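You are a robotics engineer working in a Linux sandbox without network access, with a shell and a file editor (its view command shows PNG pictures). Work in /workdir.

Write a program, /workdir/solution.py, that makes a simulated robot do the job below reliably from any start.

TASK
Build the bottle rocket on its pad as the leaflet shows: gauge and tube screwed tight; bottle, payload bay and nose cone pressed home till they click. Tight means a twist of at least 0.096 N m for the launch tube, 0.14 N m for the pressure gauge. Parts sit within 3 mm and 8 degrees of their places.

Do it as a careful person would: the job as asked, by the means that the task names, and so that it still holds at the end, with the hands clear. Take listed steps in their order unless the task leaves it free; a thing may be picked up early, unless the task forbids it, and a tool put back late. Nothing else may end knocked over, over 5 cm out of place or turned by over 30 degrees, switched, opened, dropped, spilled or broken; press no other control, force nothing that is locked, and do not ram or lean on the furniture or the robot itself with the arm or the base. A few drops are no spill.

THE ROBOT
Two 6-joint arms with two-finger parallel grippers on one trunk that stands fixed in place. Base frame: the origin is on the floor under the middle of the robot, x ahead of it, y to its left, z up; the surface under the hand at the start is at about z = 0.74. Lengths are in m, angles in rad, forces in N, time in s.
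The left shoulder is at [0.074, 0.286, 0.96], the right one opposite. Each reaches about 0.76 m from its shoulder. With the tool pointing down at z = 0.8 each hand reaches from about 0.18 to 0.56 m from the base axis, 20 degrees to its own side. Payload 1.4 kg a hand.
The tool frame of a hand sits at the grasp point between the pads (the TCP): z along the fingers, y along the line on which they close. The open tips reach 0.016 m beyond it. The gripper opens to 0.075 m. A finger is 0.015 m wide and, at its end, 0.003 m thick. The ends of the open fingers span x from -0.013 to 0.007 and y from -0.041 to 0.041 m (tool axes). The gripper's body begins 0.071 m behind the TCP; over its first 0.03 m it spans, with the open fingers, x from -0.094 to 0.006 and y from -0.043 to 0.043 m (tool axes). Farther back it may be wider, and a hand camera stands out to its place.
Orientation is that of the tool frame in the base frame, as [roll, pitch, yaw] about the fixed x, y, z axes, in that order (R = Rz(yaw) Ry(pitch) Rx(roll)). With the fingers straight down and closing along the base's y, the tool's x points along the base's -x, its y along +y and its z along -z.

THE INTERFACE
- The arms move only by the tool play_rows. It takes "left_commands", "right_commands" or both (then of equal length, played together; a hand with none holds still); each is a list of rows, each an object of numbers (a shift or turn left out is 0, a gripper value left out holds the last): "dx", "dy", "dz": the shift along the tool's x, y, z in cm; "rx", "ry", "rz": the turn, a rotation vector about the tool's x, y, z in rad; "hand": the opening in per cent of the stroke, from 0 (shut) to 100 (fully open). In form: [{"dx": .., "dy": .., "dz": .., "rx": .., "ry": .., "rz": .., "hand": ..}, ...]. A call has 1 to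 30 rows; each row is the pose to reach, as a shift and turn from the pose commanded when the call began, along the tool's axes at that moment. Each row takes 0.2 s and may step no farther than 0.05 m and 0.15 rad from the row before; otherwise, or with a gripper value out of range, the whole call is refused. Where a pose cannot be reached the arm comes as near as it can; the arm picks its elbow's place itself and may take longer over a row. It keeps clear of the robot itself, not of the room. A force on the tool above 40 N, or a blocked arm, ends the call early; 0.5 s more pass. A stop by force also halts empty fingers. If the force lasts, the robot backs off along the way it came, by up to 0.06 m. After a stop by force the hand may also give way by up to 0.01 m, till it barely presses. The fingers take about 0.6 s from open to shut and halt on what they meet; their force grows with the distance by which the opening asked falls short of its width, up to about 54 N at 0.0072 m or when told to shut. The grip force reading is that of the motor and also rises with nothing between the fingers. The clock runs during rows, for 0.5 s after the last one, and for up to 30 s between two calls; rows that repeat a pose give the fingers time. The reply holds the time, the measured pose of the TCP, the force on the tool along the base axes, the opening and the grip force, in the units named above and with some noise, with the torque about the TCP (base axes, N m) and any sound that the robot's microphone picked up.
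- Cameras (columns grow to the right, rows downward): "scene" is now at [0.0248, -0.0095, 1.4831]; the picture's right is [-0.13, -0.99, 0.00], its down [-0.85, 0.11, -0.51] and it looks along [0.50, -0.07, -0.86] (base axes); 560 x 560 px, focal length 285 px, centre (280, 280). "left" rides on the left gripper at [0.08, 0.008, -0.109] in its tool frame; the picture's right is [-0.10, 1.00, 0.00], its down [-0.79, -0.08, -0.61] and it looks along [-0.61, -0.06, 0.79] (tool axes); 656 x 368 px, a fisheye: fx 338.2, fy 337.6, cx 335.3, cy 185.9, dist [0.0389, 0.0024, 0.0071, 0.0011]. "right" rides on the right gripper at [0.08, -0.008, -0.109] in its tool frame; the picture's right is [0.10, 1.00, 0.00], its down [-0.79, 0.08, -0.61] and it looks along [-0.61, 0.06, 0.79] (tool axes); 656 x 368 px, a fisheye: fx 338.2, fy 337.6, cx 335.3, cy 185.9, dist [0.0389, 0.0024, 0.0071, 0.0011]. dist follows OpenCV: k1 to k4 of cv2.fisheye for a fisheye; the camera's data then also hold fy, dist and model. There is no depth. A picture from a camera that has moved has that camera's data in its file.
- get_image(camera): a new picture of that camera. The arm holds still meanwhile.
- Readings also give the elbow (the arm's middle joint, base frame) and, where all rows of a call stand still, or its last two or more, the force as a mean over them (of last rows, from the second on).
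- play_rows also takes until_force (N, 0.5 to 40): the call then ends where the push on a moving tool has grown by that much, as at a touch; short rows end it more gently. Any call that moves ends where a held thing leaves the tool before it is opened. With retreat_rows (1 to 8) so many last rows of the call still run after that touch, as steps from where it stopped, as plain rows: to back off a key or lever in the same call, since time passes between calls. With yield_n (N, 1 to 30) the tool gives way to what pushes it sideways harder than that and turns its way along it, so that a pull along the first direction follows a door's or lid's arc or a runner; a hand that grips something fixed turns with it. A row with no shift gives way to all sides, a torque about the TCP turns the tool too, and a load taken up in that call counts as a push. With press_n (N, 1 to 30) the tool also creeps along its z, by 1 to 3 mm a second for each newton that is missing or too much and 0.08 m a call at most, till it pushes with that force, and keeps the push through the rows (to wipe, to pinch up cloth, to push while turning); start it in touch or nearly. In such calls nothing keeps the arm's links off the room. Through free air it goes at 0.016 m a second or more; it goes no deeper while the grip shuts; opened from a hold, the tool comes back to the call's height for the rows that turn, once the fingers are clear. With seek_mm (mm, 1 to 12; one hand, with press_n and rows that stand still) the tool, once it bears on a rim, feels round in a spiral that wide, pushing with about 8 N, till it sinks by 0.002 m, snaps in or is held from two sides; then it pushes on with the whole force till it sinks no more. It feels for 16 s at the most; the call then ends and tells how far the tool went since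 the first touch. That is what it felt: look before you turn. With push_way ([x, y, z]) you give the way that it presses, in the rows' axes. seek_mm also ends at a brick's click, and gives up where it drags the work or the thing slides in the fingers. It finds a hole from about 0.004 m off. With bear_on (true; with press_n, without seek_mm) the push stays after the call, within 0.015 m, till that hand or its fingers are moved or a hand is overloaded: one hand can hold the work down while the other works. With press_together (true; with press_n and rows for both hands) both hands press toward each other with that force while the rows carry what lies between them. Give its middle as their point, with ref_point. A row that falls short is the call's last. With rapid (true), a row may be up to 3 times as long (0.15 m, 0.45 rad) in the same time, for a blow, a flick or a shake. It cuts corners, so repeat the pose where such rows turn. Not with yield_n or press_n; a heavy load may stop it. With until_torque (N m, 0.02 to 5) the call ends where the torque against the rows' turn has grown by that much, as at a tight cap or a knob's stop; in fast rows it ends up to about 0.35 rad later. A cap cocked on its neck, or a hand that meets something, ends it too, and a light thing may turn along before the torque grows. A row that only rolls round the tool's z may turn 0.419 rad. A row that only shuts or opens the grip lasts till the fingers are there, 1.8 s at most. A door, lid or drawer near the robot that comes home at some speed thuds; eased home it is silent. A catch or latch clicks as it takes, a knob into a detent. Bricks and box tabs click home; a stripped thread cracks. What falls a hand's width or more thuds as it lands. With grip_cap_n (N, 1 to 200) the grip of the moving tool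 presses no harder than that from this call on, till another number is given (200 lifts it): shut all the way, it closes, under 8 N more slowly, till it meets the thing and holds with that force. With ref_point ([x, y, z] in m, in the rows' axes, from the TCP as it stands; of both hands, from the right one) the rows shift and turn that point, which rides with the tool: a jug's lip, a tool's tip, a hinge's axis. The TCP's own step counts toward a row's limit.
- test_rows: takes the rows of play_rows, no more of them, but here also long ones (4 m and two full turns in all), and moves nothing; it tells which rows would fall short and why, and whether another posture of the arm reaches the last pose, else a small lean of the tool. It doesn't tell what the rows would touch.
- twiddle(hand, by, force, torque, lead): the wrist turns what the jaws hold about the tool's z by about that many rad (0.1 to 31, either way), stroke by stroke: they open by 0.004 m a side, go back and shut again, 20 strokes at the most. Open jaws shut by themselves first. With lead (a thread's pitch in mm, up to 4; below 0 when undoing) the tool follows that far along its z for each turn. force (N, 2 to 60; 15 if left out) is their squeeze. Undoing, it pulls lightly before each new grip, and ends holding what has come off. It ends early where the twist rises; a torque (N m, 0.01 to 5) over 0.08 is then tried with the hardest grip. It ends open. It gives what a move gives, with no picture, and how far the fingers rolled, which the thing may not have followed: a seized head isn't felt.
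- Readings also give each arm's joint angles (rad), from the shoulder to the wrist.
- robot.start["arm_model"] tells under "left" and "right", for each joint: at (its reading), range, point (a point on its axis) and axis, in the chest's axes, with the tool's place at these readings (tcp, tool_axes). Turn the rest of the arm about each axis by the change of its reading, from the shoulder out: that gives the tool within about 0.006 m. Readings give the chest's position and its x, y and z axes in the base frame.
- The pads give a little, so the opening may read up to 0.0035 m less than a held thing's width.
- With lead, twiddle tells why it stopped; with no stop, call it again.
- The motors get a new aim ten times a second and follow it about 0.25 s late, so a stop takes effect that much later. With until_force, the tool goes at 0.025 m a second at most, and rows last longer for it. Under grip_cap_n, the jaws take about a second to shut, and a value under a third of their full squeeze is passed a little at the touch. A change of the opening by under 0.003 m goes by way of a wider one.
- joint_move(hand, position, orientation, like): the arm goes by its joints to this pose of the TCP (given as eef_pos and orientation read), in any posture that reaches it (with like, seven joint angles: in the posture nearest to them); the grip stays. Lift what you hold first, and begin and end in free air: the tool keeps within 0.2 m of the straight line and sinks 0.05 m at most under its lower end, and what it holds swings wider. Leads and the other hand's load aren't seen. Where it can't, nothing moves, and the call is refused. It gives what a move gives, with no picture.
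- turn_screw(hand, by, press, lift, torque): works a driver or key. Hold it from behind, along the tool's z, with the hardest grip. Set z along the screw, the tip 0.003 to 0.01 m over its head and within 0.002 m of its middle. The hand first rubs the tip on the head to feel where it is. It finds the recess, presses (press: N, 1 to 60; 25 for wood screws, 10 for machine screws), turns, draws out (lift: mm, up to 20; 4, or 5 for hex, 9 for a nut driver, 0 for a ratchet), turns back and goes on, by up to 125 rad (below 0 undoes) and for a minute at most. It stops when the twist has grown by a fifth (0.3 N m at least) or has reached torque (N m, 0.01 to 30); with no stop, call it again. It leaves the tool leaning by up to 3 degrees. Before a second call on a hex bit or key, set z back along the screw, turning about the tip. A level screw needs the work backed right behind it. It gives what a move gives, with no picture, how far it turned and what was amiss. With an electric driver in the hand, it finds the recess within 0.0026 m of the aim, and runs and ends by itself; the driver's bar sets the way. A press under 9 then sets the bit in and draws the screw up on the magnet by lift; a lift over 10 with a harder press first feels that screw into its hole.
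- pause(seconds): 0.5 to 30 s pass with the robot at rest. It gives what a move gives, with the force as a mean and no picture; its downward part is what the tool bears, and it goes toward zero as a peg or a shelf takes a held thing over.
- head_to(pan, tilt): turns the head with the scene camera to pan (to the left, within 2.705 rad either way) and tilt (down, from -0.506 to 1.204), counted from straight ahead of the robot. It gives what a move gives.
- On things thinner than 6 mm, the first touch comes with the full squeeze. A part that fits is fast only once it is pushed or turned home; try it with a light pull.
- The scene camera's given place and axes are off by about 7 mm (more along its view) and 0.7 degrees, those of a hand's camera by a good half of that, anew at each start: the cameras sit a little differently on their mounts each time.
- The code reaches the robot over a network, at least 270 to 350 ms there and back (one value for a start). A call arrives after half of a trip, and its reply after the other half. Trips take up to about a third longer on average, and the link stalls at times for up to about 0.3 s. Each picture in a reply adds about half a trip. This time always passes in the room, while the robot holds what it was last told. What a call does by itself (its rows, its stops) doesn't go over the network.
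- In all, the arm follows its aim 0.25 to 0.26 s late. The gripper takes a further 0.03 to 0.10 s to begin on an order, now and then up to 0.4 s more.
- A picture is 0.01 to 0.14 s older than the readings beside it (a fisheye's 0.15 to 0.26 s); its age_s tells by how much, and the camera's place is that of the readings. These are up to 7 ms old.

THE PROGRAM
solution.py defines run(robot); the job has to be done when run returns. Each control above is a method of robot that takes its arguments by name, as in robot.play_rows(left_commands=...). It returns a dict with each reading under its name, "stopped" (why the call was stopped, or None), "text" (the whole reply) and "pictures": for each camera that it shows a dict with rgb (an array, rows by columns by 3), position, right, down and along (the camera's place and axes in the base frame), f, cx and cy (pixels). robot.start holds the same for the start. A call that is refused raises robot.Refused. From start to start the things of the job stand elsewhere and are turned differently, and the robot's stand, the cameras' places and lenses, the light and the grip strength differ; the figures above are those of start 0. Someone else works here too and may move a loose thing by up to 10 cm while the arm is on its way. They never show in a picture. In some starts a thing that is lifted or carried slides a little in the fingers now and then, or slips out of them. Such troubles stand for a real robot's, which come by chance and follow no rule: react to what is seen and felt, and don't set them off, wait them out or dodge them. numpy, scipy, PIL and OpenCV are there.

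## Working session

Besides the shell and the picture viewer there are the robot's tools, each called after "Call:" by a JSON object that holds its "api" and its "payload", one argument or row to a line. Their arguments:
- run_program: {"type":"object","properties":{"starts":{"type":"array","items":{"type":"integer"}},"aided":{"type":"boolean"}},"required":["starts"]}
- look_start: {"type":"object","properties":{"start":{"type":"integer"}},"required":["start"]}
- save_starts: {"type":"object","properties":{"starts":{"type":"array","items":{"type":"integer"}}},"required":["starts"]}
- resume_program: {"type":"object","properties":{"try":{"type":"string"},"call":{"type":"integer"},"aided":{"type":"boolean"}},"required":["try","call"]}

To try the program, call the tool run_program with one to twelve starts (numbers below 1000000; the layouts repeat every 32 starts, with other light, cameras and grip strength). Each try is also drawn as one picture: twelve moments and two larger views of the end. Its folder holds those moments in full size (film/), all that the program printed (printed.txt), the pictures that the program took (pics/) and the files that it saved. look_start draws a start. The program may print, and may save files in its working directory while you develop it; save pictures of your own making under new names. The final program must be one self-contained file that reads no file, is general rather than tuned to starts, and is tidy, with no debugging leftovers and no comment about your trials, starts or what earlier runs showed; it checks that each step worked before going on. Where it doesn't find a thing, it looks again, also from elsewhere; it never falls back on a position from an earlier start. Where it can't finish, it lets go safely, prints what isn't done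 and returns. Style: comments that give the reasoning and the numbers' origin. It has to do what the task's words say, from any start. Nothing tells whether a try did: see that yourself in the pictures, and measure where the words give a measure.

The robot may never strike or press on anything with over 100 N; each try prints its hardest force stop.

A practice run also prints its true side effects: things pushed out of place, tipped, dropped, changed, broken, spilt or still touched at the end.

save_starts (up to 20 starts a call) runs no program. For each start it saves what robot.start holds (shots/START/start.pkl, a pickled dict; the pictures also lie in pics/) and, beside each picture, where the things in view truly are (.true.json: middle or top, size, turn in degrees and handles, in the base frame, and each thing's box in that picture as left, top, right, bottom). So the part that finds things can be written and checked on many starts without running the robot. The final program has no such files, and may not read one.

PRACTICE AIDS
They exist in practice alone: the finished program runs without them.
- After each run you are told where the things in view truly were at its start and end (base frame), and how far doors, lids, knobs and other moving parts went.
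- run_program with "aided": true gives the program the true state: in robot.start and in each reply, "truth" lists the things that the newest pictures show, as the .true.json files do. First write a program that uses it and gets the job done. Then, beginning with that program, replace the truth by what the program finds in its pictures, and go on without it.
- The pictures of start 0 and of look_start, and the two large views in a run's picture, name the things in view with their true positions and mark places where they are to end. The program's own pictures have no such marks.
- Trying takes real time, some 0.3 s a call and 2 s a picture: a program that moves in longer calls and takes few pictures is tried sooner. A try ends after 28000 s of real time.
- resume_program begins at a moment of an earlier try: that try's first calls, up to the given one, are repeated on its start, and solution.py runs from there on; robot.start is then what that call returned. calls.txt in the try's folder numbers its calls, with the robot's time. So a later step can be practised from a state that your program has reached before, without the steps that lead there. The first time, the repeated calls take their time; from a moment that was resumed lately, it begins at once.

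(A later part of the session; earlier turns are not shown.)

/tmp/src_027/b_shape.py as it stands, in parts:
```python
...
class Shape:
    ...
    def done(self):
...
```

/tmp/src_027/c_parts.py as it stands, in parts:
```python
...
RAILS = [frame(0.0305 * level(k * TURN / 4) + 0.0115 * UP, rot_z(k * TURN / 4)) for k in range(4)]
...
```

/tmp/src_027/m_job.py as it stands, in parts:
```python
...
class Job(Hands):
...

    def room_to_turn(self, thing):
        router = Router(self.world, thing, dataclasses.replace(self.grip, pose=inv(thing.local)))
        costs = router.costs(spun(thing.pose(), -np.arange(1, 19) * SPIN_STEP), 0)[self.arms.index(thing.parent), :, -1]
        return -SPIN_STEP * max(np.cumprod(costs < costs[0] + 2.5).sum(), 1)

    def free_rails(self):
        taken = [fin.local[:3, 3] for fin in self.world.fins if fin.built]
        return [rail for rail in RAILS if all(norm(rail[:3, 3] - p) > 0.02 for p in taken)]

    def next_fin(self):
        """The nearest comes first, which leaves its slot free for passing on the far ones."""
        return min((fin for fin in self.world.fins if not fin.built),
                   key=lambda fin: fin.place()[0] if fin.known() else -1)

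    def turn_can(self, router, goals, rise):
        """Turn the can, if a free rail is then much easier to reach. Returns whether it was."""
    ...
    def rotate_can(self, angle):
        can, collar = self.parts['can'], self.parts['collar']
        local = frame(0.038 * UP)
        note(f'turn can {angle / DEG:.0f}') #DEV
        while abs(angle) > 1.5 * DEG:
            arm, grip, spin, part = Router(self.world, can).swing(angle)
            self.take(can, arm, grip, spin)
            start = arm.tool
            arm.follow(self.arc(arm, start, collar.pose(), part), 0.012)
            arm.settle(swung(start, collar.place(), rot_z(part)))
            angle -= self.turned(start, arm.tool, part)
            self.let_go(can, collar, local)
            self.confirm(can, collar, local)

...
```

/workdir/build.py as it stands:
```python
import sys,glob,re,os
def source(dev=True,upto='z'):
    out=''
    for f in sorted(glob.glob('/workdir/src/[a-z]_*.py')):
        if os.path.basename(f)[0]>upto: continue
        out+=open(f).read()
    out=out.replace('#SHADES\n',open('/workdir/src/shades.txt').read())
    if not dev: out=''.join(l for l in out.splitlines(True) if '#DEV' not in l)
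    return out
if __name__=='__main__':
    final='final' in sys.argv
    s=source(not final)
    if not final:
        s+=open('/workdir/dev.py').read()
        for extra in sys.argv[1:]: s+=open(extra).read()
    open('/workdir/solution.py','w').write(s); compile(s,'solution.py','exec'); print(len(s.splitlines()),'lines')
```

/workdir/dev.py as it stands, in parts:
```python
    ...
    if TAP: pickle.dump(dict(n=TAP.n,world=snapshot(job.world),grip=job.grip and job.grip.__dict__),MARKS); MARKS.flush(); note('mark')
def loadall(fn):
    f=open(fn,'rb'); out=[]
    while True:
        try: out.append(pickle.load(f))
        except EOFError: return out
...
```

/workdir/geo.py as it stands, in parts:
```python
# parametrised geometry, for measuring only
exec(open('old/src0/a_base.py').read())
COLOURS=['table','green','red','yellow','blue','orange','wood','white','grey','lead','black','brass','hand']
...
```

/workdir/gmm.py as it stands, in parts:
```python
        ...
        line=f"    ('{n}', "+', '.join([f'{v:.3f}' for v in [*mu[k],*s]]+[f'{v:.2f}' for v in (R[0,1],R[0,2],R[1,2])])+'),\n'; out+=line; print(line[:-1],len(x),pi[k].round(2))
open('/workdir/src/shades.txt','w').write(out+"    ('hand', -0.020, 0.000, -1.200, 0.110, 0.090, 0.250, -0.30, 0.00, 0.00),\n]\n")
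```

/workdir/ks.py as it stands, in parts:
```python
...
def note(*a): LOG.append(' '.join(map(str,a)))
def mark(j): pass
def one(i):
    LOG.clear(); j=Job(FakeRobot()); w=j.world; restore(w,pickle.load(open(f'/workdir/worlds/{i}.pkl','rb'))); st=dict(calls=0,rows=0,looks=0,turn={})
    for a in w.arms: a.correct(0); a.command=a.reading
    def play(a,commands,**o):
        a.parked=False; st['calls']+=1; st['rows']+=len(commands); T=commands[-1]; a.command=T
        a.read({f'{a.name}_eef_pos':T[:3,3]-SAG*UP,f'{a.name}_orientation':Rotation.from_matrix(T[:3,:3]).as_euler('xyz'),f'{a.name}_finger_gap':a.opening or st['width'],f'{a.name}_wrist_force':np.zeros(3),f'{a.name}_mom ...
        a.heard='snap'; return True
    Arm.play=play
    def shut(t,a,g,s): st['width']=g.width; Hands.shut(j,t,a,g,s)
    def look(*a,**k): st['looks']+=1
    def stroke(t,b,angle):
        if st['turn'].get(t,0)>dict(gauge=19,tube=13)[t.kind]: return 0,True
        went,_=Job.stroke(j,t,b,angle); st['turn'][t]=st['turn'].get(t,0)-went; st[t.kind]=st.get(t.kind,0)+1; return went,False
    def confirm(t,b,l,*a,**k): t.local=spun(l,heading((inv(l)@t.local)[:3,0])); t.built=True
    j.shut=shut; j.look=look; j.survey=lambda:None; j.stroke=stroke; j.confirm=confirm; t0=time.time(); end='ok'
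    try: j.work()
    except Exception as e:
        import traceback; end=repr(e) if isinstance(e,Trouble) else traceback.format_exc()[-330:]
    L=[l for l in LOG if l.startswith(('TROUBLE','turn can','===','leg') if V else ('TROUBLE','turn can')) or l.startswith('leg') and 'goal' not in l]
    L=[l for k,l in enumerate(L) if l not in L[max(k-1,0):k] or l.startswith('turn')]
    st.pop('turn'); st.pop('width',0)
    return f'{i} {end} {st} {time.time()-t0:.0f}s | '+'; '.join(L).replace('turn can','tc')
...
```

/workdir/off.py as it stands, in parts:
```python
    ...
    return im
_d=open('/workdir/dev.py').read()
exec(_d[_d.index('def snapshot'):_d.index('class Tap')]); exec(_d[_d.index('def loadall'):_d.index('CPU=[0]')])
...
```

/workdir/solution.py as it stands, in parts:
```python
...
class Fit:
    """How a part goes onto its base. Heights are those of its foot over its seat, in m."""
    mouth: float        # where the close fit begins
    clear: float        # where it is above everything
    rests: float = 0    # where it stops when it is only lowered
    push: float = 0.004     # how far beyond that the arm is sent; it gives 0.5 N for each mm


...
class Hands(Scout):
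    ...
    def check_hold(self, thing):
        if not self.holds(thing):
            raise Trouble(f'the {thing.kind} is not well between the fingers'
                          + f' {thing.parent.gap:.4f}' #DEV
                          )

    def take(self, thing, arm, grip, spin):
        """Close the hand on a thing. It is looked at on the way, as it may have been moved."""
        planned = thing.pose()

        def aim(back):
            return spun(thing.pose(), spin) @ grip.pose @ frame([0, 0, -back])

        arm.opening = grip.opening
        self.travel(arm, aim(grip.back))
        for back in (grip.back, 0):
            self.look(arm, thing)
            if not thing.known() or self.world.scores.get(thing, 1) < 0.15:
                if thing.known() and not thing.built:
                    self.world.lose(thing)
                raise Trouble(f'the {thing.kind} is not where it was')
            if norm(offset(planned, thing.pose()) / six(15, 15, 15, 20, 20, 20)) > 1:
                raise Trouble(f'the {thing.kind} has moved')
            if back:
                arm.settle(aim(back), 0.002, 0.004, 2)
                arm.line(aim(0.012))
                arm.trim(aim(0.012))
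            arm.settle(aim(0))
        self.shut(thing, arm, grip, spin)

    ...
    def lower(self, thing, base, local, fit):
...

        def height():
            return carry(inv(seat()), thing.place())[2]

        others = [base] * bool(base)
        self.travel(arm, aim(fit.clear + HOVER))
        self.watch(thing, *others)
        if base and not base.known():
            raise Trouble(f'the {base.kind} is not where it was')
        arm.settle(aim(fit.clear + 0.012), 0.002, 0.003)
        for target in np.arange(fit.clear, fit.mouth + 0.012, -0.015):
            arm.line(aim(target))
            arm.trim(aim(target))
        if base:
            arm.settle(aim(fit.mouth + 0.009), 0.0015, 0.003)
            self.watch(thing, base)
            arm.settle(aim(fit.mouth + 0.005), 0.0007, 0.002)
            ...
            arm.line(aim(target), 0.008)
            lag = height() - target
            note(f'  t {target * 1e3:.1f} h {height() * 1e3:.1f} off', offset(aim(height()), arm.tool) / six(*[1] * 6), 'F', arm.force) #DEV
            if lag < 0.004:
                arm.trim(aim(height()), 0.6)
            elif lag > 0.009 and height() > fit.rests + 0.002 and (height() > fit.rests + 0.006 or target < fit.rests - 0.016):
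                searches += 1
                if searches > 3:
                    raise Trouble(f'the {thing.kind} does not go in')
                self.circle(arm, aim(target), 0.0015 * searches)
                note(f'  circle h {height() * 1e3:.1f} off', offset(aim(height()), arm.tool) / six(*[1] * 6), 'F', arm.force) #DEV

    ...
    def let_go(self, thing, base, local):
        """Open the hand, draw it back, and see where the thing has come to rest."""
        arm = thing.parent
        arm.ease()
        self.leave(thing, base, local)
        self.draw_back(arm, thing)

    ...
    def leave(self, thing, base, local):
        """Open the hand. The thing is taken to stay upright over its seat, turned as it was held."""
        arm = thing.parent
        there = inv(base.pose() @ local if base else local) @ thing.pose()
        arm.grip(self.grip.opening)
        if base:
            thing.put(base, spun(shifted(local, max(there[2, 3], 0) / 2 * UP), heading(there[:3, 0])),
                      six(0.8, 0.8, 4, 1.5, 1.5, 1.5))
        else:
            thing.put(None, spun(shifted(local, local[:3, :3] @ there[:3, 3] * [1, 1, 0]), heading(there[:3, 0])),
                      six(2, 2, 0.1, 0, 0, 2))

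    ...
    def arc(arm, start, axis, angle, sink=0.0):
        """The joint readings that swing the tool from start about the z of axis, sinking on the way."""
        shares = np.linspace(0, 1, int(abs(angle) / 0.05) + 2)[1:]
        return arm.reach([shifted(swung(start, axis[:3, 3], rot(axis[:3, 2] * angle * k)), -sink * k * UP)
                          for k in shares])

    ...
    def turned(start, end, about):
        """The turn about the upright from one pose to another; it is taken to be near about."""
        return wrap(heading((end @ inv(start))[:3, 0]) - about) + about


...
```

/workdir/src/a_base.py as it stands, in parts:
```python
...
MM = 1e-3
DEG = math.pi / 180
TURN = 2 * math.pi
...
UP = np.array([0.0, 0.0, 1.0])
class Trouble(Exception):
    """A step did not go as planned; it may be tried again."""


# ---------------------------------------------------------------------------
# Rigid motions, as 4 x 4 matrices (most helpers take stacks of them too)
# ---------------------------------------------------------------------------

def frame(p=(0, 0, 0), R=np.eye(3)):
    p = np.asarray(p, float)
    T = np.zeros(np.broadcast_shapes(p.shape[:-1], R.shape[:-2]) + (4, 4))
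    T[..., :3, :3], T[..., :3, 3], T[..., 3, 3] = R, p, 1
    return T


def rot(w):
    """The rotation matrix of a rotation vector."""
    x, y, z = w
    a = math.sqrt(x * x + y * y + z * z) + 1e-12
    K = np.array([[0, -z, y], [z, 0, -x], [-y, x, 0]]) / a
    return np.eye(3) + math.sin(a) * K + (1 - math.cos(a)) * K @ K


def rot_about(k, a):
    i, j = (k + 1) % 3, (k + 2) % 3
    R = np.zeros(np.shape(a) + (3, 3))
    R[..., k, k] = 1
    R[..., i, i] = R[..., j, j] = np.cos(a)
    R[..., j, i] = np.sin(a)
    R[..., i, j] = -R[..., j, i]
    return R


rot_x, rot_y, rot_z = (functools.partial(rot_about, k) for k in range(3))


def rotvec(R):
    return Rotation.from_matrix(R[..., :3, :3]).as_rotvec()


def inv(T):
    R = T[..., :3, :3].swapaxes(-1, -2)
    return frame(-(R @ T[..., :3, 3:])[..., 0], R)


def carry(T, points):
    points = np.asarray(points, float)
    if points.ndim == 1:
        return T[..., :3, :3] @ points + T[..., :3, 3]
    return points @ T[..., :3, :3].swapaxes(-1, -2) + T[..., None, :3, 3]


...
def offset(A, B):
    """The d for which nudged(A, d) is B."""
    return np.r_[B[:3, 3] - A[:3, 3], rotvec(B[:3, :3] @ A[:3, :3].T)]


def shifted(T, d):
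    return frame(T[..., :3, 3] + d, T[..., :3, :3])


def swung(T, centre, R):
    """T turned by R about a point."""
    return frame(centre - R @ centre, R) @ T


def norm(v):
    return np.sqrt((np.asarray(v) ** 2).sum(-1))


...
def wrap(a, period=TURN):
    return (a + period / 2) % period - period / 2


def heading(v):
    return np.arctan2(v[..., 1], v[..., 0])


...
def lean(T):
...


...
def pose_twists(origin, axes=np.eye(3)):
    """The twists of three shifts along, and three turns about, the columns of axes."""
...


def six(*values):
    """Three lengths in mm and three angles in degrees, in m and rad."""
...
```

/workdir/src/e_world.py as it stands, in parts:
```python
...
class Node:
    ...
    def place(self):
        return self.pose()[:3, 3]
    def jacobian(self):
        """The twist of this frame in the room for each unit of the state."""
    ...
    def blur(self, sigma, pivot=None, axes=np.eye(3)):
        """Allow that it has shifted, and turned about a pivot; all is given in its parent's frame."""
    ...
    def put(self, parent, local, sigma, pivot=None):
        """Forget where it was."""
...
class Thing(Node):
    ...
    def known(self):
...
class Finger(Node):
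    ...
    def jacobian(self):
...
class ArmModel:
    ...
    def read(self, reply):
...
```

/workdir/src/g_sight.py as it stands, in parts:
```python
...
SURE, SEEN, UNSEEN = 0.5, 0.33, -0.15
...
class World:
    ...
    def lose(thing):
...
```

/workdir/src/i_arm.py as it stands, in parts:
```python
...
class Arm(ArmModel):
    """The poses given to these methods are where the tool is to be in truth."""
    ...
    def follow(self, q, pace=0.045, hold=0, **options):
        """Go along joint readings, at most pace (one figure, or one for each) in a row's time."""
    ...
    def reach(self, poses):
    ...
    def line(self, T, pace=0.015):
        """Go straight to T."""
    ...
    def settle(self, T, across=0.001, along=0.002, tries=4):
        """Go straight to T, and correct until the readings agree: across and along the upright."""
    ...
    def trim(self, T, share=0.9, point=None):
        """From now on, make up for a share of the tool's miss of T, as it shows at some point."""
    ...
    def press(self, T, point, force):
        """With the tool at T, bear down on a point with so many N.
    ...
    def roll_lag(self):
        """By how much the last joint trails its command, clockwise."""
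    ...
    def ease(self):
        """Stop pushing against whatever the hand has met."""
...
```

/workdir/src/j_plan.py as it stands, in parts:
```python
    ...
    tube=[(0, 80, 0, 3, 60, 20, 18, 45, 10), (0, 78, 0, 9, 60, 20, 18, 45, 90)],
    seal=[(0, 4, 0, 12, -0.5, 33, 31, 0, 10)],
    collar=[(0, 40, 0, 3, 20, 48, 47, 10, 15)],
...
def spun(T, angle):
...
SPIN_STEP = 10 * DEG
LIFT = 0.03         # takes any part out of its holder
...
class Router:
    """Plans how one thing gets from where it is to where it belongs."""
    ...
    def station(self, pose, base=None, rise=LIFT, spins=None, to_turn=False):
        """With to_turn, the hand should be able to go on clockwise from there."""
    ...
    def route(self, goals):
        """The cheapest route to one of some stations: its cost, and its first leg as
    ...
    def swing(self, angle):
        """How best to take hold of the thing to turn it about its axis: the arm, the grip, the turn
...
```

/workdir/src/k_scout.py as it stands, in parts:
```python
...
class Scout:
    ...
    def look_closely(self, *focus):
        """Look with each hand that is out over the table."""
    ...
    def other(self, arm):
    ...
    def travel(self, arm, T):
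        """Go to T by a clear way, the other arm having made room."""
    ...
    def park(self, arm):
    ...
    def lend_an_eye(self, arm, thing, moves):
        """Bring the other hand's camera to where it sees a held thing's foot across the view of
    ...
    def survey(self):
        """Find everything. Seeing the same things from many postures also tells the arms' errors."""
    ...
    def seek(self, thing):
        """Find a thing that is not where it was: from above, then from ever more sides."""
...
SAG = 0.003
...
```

```bash
cd /workdir && grep -h -i "left the\|leaves\|slip\|dropped" runs/*/printed.txt | cut -c1-200 | sort | uniq -c | sort -rn | head -5
sed -i 's/seal=\[(0, 4, 0, 12, -0.5, 33, 31, 0, 10)\]/seal=[(0, 4, 0, 12, -0.5, 33, 31, 4, 10)]/' src/j_plan.py
cat > src/l_hands.py <<'EOF'


# ---------------------------------------------------------------------------
# Taking, lowering, turning and letting go
# ---------------------------------------------------------------------------

@dataclass
class Fit:
    """How a part goes onto its base. Heights are those of its foot over its seat, in m."""
    mouth: float        # where the close fit begins
    clear: float        # where it is above everything
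    play: float         # how far off it may be at the mouth and still go in
    rests: float = 0    # where the hand leaves off lowering it
    push: float = 3     # the force, in N, with which it is pressed down there
    snaps: bool = False


SET_DOWN, INTO_RACK = Fit(0.011, 0.004, 0.004, push=1), Fit(0.009, 0.009, 0.0015, push=1)
HOVER = 0.018


@dataclass
class Seat:
    """The place that a thing is to take: at local on a base, or in the room if there is none."""
    thing: Thing
    base: Thing
    local: np.ndarray
    fit: Fit
    aside: np.ndarray = 0       # where it is being tried, counted from where it seems to be

    def pose(self):
        return self.base.pose() @ self.local if self.base else self.local

    def there(self):
        """The thing's pose, counted from the seat."""
        return inv(self.pose()) @ self.thing.pose()

    def height(self):
        return self.there()[2, 3]

    def tool(self, height):
        """Where the tool is when the thing that it holds is so high over the seat."""
        return shifted(self.pose() @ frame(height * UP), self.aside) @ inv(self.thing.local)

    def guesses(self):
        """Offsets at which to try the thing: the likeliest first, and each beyond the others' play."""
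        yield np.zeros(3)
        J = pose_twists(-self.thing.place())[:2] @ self.thing.jacobian()
        if self.base:
            J -= pose_twists(-self.thing.place())[:2] @ self.base.jacobian()
        variances, ways = np.linalg.eigh(J @ self.thing.state.P @ J.T + (0.5 * MM) ** 2 * np.eye(2))
        steps = np.array(list(itertools.product(range(-3, 4), repeat=2))) * 1.4 * self.fit.play
        for step in steps[np.argsort(norm(steps / np.sqrt(variances)))][:11]:
            yield np.r_[ways @ step, 0]


class Hands(Scout):
    def __init__(self, robot):
        super().__init__(robot)
        self.grip = None    # the grip that was taken last

    def held(self):
        return next((thing for thing in self.world.things if thing.parent in self.arms), None)

    def holds(self, thing):
        return abs(thing.parent.gap - self.grip.width) < dict(fin=0.002).get(thing.kind, 0.003)

    def check_hold(self, thing):
        if not self.holds(thing):
            raise Trouble(f'the {thing.kind} is not well between the fingers'
                          + f' {thing.parent.gap:.4f}' #DEV
                          )

    def take(self, thing, arm, grip, spin):
        """Close the hand on a thing. It is looked at on the way, as it may have been moved."""
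        planned = thing.pose()

        def aim(back):
            return spun(thing.pose(), spin) @ grip.pose @ frame([0, 0, -back])

        arm.opening = grip.opening
        self.travel(arm, aim(grip.back))
        for back in (grip.back, 0):
            self.look(arm, thing)
            if not thing.known() or self.world.scores.get(thing, 1) < 0.1:
                if thing.known() and not thing.built:
                    self.world.lose(thing)
                raise Trouble(f'the {thing.kind} is not where it was')
            if norm(offset(planned, thing.pose()) / six(15, 15, 15, 20, 20, 20)) > 1:
                raise Trouble(f'the {thing.kind} has moved')
            if back:
                arm.settle(aim(back), 0.002, 0.004, 2)
                arm.line(aim(0.012))
                arm.trim(aim(0.012))
            arm.settle(aim(0))
        self.shut(thing, arm, grip, spin)

    def shut(self, thing, arm, grip, spin):
        # The rubber seal has to stay round, so the fingers stop as soon as they hold it.
        arm.grip(grip.width if thing.kind == 'seal' else 0, grip.squeeze)
        # The pads centre the thing between them and square it to their faces.
        seen, meant = inv(arm.tool) @ spun(thing.pose(), spin), inv(grip.pose)
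        point = carry(meant, grip.point)
        local = shifted(swung(meant, point, rot_y(offset(meant, seen)[4])),
                        (carry(seen, grip.point) - point) * [1, 0, 1])
        for rider in self.world.things:
            if rider.parent is thing:
                rider.local = frame(R=rot_z(-spin)) @ rider.local
        thing.put(arm, local, six(1, 0.4, 1, 0.7, 2, 0.7), point)
        self.grip = grip
        note(f'gap {arm.gap * 1e3:.1f}') #DEV
        self.check_hold(thing)

    def watch(self, thing, base=None):
        """Look at a held thing, and at its base. It may have slid up or down the pads, or tipped."""
        self.check_hold(thing)
        up = thing.parent.tool[2, :3]
        thing.blur(six(0.2, 0.1, 0.6, 0.1, 0.7, 0.1), carry(thing.local, self.grip.point),
                   rot_y(math.atan2(up[0], up[2])))
        self.look_closely(thing, *[base] * bool(base))
        if self.world.scores.get(thing, 1) < UNSEEN:
            raise Dropped(f'the {thing.kind} does not show between the fingers')
        if base and not base.known():
            raise Trouble(f'the {base.kind} is not where it was')

    def lift(self, thing, height=LIFT):
        arm = thing.parent
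        arm.line(shifted(arm.tool, (height + 2 * SAG) * UP), 0.01)
        self.watch(thing)

    def lower(self, seat):
        """Bring a held thing over its seat and down into it. Where it meets a rim, it is lifted
        off and tried a little to one side: the joints stick too much for it to be rubbed in."""
        thing, fit, arm = seat.thing, seat.fit, seat.thing.parent
        self.travel(arm, seat.tool(fit.clear + HOVER))
        self.watch(thing, seat.base)
        for height in np.linspace(fit.clear + 0.012, min(fit.mouth, fit.clear) + 0.008,
                                  2 + int(abs(fit.clear - fit.mouth) / 0.02)):
            arm.line(seat.tool(height))
            arm.trim(seat.tool(height))
        if seat.base:
            down = (fit.rests - seat.height()) * UP
            self.lend_an_eye(arm, thing, [down, down - self.grip.back * arm.tool[:3, 2], 0.02 * UP])
        for seat.aside in seat.guesses():
            if seat.base:
                self.align(seat)
            if self.sink(seat):
                return
            # On turning back, the joints' friction swallows some 8 mm of the command.
            arm.line(seat.tool(fit.mouth + 0.017), 0.01)
            arm.line(seat.tool(fit.mouth + 0.008))
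        raise Trouble(f'the {thing.kind} does not go in')

    def align(self, seat):
        """Steer the thing's foot over the mouth, sinking all the while so that no joint turns back."""
        thing, fit, arm = seat.thing, seat.fit, seat.thing.parent
        for i, height in enumerate((0.007, 0.006, 0.005, 0.004, 0.0035, 0.003, 0.003, 0.003)):
            if i in (0, 2):
                self.watch(thing, seat.base)
            arm.line(seat.tool(fit.mouth + height))
            miss = (seat.tool(seat.height()) @ thing.local)[:2, 3] - thing.place()[:2]
            if i > 1 and norm(miss) < min(0.4 * fit.play, 0.0005):
                break
            arm.trim(seat.tool(fit.mouth + height), [0.8, 0.8, 0, 0.4, 0.4, 0.4], thing.place())
        note(f'aligned {thing.kind} in {i} aside', seat.aside * 1e3, 'miss', miss * 1e3, 'turn', offset(arm.tool, seat.tool(0))[3:] / DEG, 'h %.1f' % (seat.height() * 1e3)) #DEV

    def sink(self, seat):
        """Lower the thing while it follows, then press it. Returns whether it has gone all the way."""
        thing, fit, arm = seat.thing, seat.fit, seat.thing.parent
        for height in [*np.arange(fit.mouth - 0.007, fit.rests, -0.009), fit.rests - 0.002]:
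            arm.line(seat.tool(height), 0.006)
            note(f'  to {height * 1e3:.1f} h {seat.height() * 1e3:.1f} off', offset(seat.tool(seat.height()), arm.tool) / six(*[1] * 6), 'F', arm.force, arm.heard) #DEV
            if seat.height() > height + 0.005:
                break
        if seat.height() > max(fit.mouth - 0.004, fit.rests + 0.003):
            return False
        for _ in range(10):
            before = seat.height()
            if before < fit.rests + 0.002 and not fit.push:
                break
            arm.press(seat.tool(before), thing.place(), fit.push if before < fit.rests + 0.008 and fit.push else 4)
            note(f'  press h {seat.height() * 1e3:.1f} off', offset(seat.tool(seat.height()), arm.tool) / six(*[1] * 6), 'F', arm.force, arm.heard) #DEV
            if seat.height() > before - 0.0015:
                break
        return self.click_home(seat) if fit.snaps else seat.height() < fit.rests + 0.004

    def click_home(self, seat):
        """Press a part ever harder until a light pull finds it fast. Returns whether it does."""
        thing, arm = seat.thing, seat.thing.parent
        for force in seat.fit.push * np.array([1, 1.5, 2]):
            if seat.height() > 0.012:
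                break
            arm.press(seat.tool(seat.height()), thing.place(), force)
            arm.line(seat.tool(seat.height()))
            low = seat.height()
            arm.line(seat.tool(low + 0.015), 0.008)
            rise = seat.height() - low
            note(f'  pull low {low * 1e3:.1f} rise {rise * 1e3:.1f} F', arm.force, arm.heard) #DEV
            arm.line(seat.tool(low))
            if rise < 0.004 and low < (0.006 if 'snap' in arm.heard else 0.003):
                return True
        return False

    def let_go(self, seat):
        """Open the hand, draw it back, and see where the thing has come to rest."""
        arm = seat.thing.parent
        arm.ease()
        self.leave(seat)
        self.draw_back(arm, seat.thing)

    def draw_back(self, arm, thing):
        arm.line(arm.tool @ frame([0, 0, -self.grip.back]), 0.012)
        self.look_closely(thing)

    def leave(self, seat):
        """Open the hand. The thing is taken to stay upright over its seat, turned as it was held."""
        there = seat.there()
        seat.thing.parent.grip(self.grip.opening)
        if seat.base:
            shift, sigma = max(there[2, 3], 0) / 2 * UP, six(0.8, 0.8, 4, 1.5, 1.5, 1.5)
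        else:
            shift, sigma = seat.local[:3, :3] @ there[:3, 3] * [1, 1, 0], six(2, 2, 0.1, 0, 0, 2)
        seat.thing.put(seat.base, spun(shifted(seat.local, shift), heading(there[:3, 0])), sigma)

    @staticmethod
    def arc(arm, start, axis, angle, sink=0.0):
        """The joint readings that swing the tool from start about the z of axis, sinking on the way."""
        shares = np.linspace(0, 1, int(abs(angle) / 0.05) + 2)[1:]
        return arm.reach([shifted(swung(start, axis[:3, 3], rot(axis[:3, 2] * angle * k)), -sink * k * UP)
                          for k in shares])

    @staticmethod
    def turned(start, end, about):
        """The turn about the upright from one pose to another; it is taken to be near about."""
        return wrap(heading((end @ inv(start))[:3, 0]) - about) + about
EOF
python3 - <<'EOF'
def sub(fn,a,b):
    s=open('/workdir/src/'+fn).read(); assert s.count(a)==1,(fn,a); open('/workdir/src/'+fn,'w').write(s.replace(a,b))
sub('a_base.py','''it may be tried again."""
''','''it may be tried again."""


class Dropped(Trouble):
    """What was held is no longer in the hand."""
''')
s=open('/workdir/src/m_job.py').read()
tail=s[s.index('    def room_to_turn'):]
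head='''

# ---------------------------------------------------------------------------
# The job
# ---------------------------------------------------------------------------

# The leaflet's steps: the part, its base, the height of its seat over the base's foot, and its fit.
STEPS = [('gauge', 'stud', 0, Fit(0.0115, 0.0115, 0.0015, rests=0.006)),
         ('tube', 'socket', 0.004, Fit(0.016, 0.016, 0.0015, rests=0.006)),
         ('seal', 'tube', 0.016, Fit(0.079, 0.079, 0.001, rests=0.007, push=0)),
         ('collar', 'tube', -0.004, Fit(0.028, 0.099, 0.0012)),
         ('can', 'collar', 0.038, Fit(0.008, 0.061, 0.0012)),
         *[('fin', 'can', 0, Fit(0.0443, 0.052, 0.0006, push=0))] * 4,
         ('bottle', 'tube', 0.024, Fit(0.071, 0.073, 0.001, push=7, snaps=True)),
         ('bay', 'bottle', 0.117, Fit(0.022, 0.022, 0.001, push=7, snaps=True)),
         ('ballast', 'bay', 0.0245, Fit(0.008, 0.008, 0.0015, push=1)),
         ('chute', 'ballast', 0.013, Fit(0.005, 0.007, 0.0015, push=1)),
         ('nose', 'bay', 0.024, Fit(0.0086, 0.0475, 0.001, push=7, snaps=True))]
PITCH = 0.002
THREADS = dict(gauge=0.4, tube=0.28)
ANY_TURN = np.arange(0, TURN, SPIN_STEP)


class Job(Hands):
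    def __init__(self, robot):
        super().__init__(robot)
        self.turning = None     # the seat of a part that is being turned on its base

    def work(self):
        self.survey()
        for number, step in enumerate(STEPS):
            if done(self, number, step[0]): continue #DEV
            mark(self) #DEV
            self.persist(self.add, *step)
            if step[0] == 'fin' and not self.free_rails():
                self.persist(self.square_fins)
        for arm in self.arms:
            self.park(arm)

    def persist(self, task, *arguments):
        for _ in range(8):
            try:
                return task(*arguments)
            except Trouble as trouble:
                note('TROUBLE', trouble) #DEV
                last = trouble
                with contextlib.suppress(Trouble):
                    self.recover(trouble)
        raise last

    def recover(self, trouble):
        """Get the hands free of whatever went wrong."""
        thing, turning, self.turning = self.held(), self.turning, None
        if not thing:
            return
        arm = thing.parent
        if turning:
            self.let_go(turning)
        elif self.holds(thing) and not isinstance(trouble, Dropped):
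            arm.ease()
            self.watch(thing)
        else:
            self.world.lose(thing)
            arm.grip(self.grip.opening)

    def add(self, kind, base_kind, height, fit):
        """Fetch a part, by way of other places if need be, and fit it."""
        base = self.parts[base_kind]
        thing = self.held() or self.parts.get(kind) or self.next_fin()
        note(f'=== {kind}') #DEV
        for _ in range(12):
            in_hand = thing.parent in self.arms
            if not thing.known():
                self.seek(thing)
            if kind in THREADS and thing.parent is base:
                return self.screw(Seat(thing, base, frame(height * UP), fit))
            if in_hand:
                self.unseat(thing, base, height, fit)
            router = Router(self.world, thing, dataclasses.replace(self.grip, pose=inv(thing.local), cost=0) if in_hand else None)
            rise = fit.clear + HOVER
            if kind == 'fin':
                goals = [router.station(base.pose() @ rail, base, rise) for rail in self.free_rails()]
                if not in_hand and self.turn_can(router, goals, rise):
                    continue
            else:
                goals = [router.station(base.pose() @ frame(height * UP), base, rise, ANY_TURN, kind in THREADS)]
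            leg = router.route(goals)
            if leg.cost == np.inf:
                raise Trouble(f'no way to bring the {kind} to its place')
            note(f'leg {leg.cost:.1f} {leg.arm.name} tilt {math.degrees(math.acos(-leg.grip.pose[2, 2])):.0f}', 'goal' if leg.end is leg.goal else leg.end.pose[:3, 3] * 100) #DEV
            if not in_hand:
                self.take(thing, leg.arm, leg.grip, leg.taken_at)
                self.lift(thing)
                continue
            on = leg.end.base
            seat = Seat(thing, on, spun(inv(on.pose()) @ leg.end.pose if on else leg.end.pose, leg.left_at),
                        fit if leg.end is leg.goal else INTO_RACK if on else SET_DOWN)
            leg.arm.heard = ''
            self.lower(seat)
            if seat.fit is fit and kind in THREADS:
                return self.screw(seat)
            self.let_go(seat)
            if seat.fit is fit:
                return self.confirm(seat, fit.snaps)
        raise Trouble(f'the {kind} has been set down time and again')

    def unseat(self, thing, base, height, fit):
        """Lift a held part clear, if it is still on its base from an attempt that failed."""
        seats = RAILS if thing.kind == 'fin' else [frame(height * UP)]
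        for seat in seats:
            *aside, up = carry(inv(base.pose() @ seat), thing.place())
            if norm(aside) < 0.025 and -0.01 < up < fit.clear + 0.01:
                self.lift(thing, fit.clear + HOVER - up)

    def confirm(self, seat, felt=False):
        """Count a part as built if it shows in its seat, or has been felt to be fast there."""
        thing, there = seat.thing, seat.there()
        note(f'confirm {thing.kind}', there[:3, 3] * 1e3, 'lean %.1f' % (lean(there) / DEG)) #DEV
        shows = self.world.scores.get(thing, 1) > 0.1 and abs(there[2, 3]) < 0.003 and lean(there) < 6 * DEG
        if not (shows or felt):
            raise Trouble(f'the {thing.kind} does not sit in its place')
        thing.put(seat.base, spun(seat.local, heading(there[:3, 0])), six(0.4, 0.4, 0.6, 0.4, 0.4, 1))
        thing.built = True

    def screw(self, seat):
        """Turn a part clockwise, stroke by stroke, until two strokes running find it tight."""
        thing = seat.thing
        note(f'=== screw {thing.kind}') #DEV
        if thing.parent in self.arms:
            self.turning = seat
            self.park(self.other(thing.parent))
            self.stroke(seat, self.room_to_turn(thing))
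            self.let_go(seat)
            mark(self) #DEV
        arm, grip, spin, angle = Router(self.world, thing).swing(-TURN)
        self.turning = seat
        self.take(thing, arm, grip, spin)
        total, was_tight = 0, False
        while True:
            went, tight = self.stroke(seat, angle)
            total -= went
            note(f'total {total / TURN:.2f}') #DEV
            self.leave(seat)
            if tight and was_tight or total > 5 * TURN:
                break
            was_tight = tight
            arm.follow(self.arc(arm, thing.pose() @ grip.pose, thing.pose(), -went), 0.02)
            self.look(arm, thing)
            note('height %.1f' % (1e3 * seat.height())) #DEV
            arm.settle(spun(thing.pose(), -went) @ grip.pose)
            self.shut(thing, arm, grip, -went)
        self.turning = None
        self.draw_back(arm, thing)
        if not tight:
            raise Trouble(f'the {thing.kind} does not get tight')
        self.confirm(seat, total > 1.2 * TURN)

    def stroke(self, seat, angle):
        """Turn a held part by up to angle. Returns how far it went, and whether it is tight."""
        arm, axis = seat.thing.parent, seat.base.pose()
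        start = shifted(arm.tool, -0.003 * UP)
        free = arm.follow(self.arc(arm, start, axis, angle, -angle / TURN * PITCH), 0.012, until_torque=0.15)
        went = stop = self.turned(start, arm.tool, angle / 2)
        note(f'stroke {went:.2f} of {angle:.2f} M', (arm.moment * 100), 'F', arm.force, 'lag %.0f' % (arm.roll_lag() * 1e3)) #DEV
        if free:
            return went, False
        arm.lead[3:] = 0
        aim, upright = went, -arm.tool[2, 2]
        while aim > max(angle - 0.1, stop - 0.7):
            aim -= 0.05 if arm.roll_lag() < 0.015 else 0.025
            arm.line(shifted(swung(start, axis[:3, 3], rot_z(aim)), aim / TURN * PITCH * UP))
            went = self.turned(start, arm.tool, angle / 2)
            note(f'  step {aim:.3f} {went:.3f} M', (arm.moment * 100), 'F', arm.force, 'lag %.0f' % (arm.roll_lag() * 1e3)) #DEV
            if arm.roll_lag() > 0.01 + 0.09 * THREADS[seat.thing.kind] * upright:
                return went, True
        return went, False

'''
tail=tail.replace('''        local = frame(0.038 * UP)
''','''        seat = Seat(can, collar, frame(0.038 * UP), None)
''').replace('''            self.take(can, arm, grip, spin)
''','''            self.turning = seat
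            self.take(can, arm, grip, spin)
''').replace('''            self.let_go(can, collar, local)
            self.confirm(can, collar, local)''','''            self.turning = None
            self.let_go(seat)
            self.confirm(seat)''')
open('/workdir/src/m_job.py','w').write(head+tail)
sub('m_job.py','''            self.let_go(seat)
            mark(self) #DEV''','''            self.turning = None
            self.let_go(seat)
            mark(self) #DEV''')
s=open('/workdir/dev.py').read()
s=s.replace('''def loadall(fn):''','''def done(job,number,kind): return number-5<4-len(job.free_rails()) if kind=='fin' else job.parts[kind].built
def loadall(fn):''')
open('/workdir/dev.py','w').write(s)
s=open('/workdir/ks.py').read()
s=s.replace("def mark(j): pass","def mark(j): pass\ndef done(*a): return False")
s=s.replace("def stroke(t,b,angle):\n","def stroke(seat,angle):\n        t=seat.thing\n").replace("Job.stroke(j,t,b,angle)","Job.stroke(j,seat,angle)")
s=s.replace("def confirm(t,b,l,*a,**k): t.local","def confirm(seat,*a,**k): t,l=seat.thing,seat.local; t.local")
s=s.replace("j.shut=shut;","j.click_home=lambda s:True; Arm.press=lambda *a:None; j.shut=shut;").replace("('TROUBLE','turn can','===','leg')","('TROUBLE','turn can','===','leg','helper')")
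open('/workdir/ks.py','w').write(s)
EOF
export OMP_NUM_THREADS=1 OPENBLAS_NUM_THREADS=1; sed -i 's/s\[:900\]/s[:2200]/' ks.py; python3 ks.py 9 14 -v
```

```text
9 ok {'calls': 584, 'rows': 2775, 'looks': 197, 'gauge': 28, 'tube': 7} 9s | === gauge; leg 5.0 right tilt 50 goal; leg 4.5 right tilt 50 goal; helper worth 1.9 far 0.25; === screw gauge; === tube; leg 3.6 left tilt 40 goal; leg 3.3 left tilt 40 goal; helper worth 2.0 far 0.25; === screw tube; === seal; leg 3.1 right tilt 40 goal; leg 2.7 right tilt 40 goal; helper worth 1.9 far 0.25; === collar; leg 2.6 left tilt 30 goal; helper worth 2.4 far 0.25; === can; leg 2.7 left tilt 30 goal; leg 2.6 left tilt 30 goal; helper worth 2.4 far 0.25; === fin; leg 2.8 right tilt 30 goal; leg 2.6 right tilt 30 goal; helper worth 2.7 far 0.25; === fin; tc -90; leg 2.8 right tilt 30 goal; leg 2.6 right tilt 30 goal; helper worth 2.7 far 0.25; === fin; tc -90; leg 2.8 right tilt 30 goal; leg 2.6 right tilt 30 goal; helper worth 2.7 far 0.25; === fin; tc -90; leg 2.8 right tilt 30 goal; leg 2.6 right tilt 30 goal; helper worth 2.7 far 0.25; === bottle; leg 2.5 left tilt 40 goal; helper worth 2.6 far 0.25; === bay; leg 2.7 right tilt 40 goal; leg 2.5 right tilt 40 goal; helper worth 1.8 far 0.25; === ballast; leg 3.9 right tilt 40 goal; leg 3.6 right tilt 40 goal; helper worth 2.2 far 0.25; === chute; leg 3.6 right tilt 50 goal; leg 3.2 right tilt 50 goal; helper worth 1.8 far 0.25; === nose; leg 2.8 right tilt 50 goal; leg 2.5 right tilt 50 goal; helper worth 1.7 far 0.25
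14 ok {'calls': 460, 'rows': 2491, 'looks': 177, 'gauge': 7, 'tube': 7} 12s | === gauge; leg 3.1 right tilt 10 goal; helper worth 1.9 far 0.25; === screw gauge; === tube; leg 6.2 left tilt 70 goal; leg 3.5 left tilt 70 goal; helper worth 2.6 far 0.25; === screw tube; === seal; leg 3.4 right tilt 40 goal; leg 2.7 right tilt 40 goal; helper worth 2.0 far 0.25; === collar; leg 2.6 right tilt 30 goal; leg 2.5 right tilt 30 goal; helper worth 2.3 far 0.25; === can; leg 2.6 right tilt 40 goal; leg 2.5 right tilt 40 goal; helper worth 2.5 far 0.25; === fin; leg 3.0 right tilt 30 goal; leg 2.7 right tilt 30 goal; helper worth 2.6 far 0.25; === fin; leg 3.0 right tilt 30 goal; leg 2.7 right tilt 30 goal; helper worth 2.7 far 0.25; === fin; tc 110; leg 3.0 right tilt 20 goal; leg 2.7 right tilt 20 goal; helper worth 2.6 far 0.25; === fin; tc 90; leg 6.5 right tilt 40 [38.  8. 74.]; leg 5.8 right tilt 40 [ 50.87 -30.93  74.6 ]; helper worth 0.9 far 0.3; leg 2.9 right tilt 30 goal; leg 2.6 right tilt 30 goal; helper worth 2.7 far 0.25; === bottle; leg 2.6 left tilt 50 goal; leg 2.5 left tilt 50 goal; helper worth 2.6 far 0.25; === bay; leg 2.7 right tilt 40 goal; leg 2.5 right tilt 40 goal; helper worth 1.8 far 0.25; === ballast; leg 3.7 right tilt 30 goal; leg 3.6 right tilt 30 goal; helper worth 2.3 far 0.25; === chute; leg 3.7 right tilt 30 goal; leg 3.4 right tilt 30 goal; helper worth 1.5 far 0.3; === nose; leg 2.6 right tilt 40 goal; leg 2.5 right tilt 40 goal; helper worth 1.5 far 0.25
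```

```bash
cd /workdir && python3 build.py
```

```text
2375 lines
```

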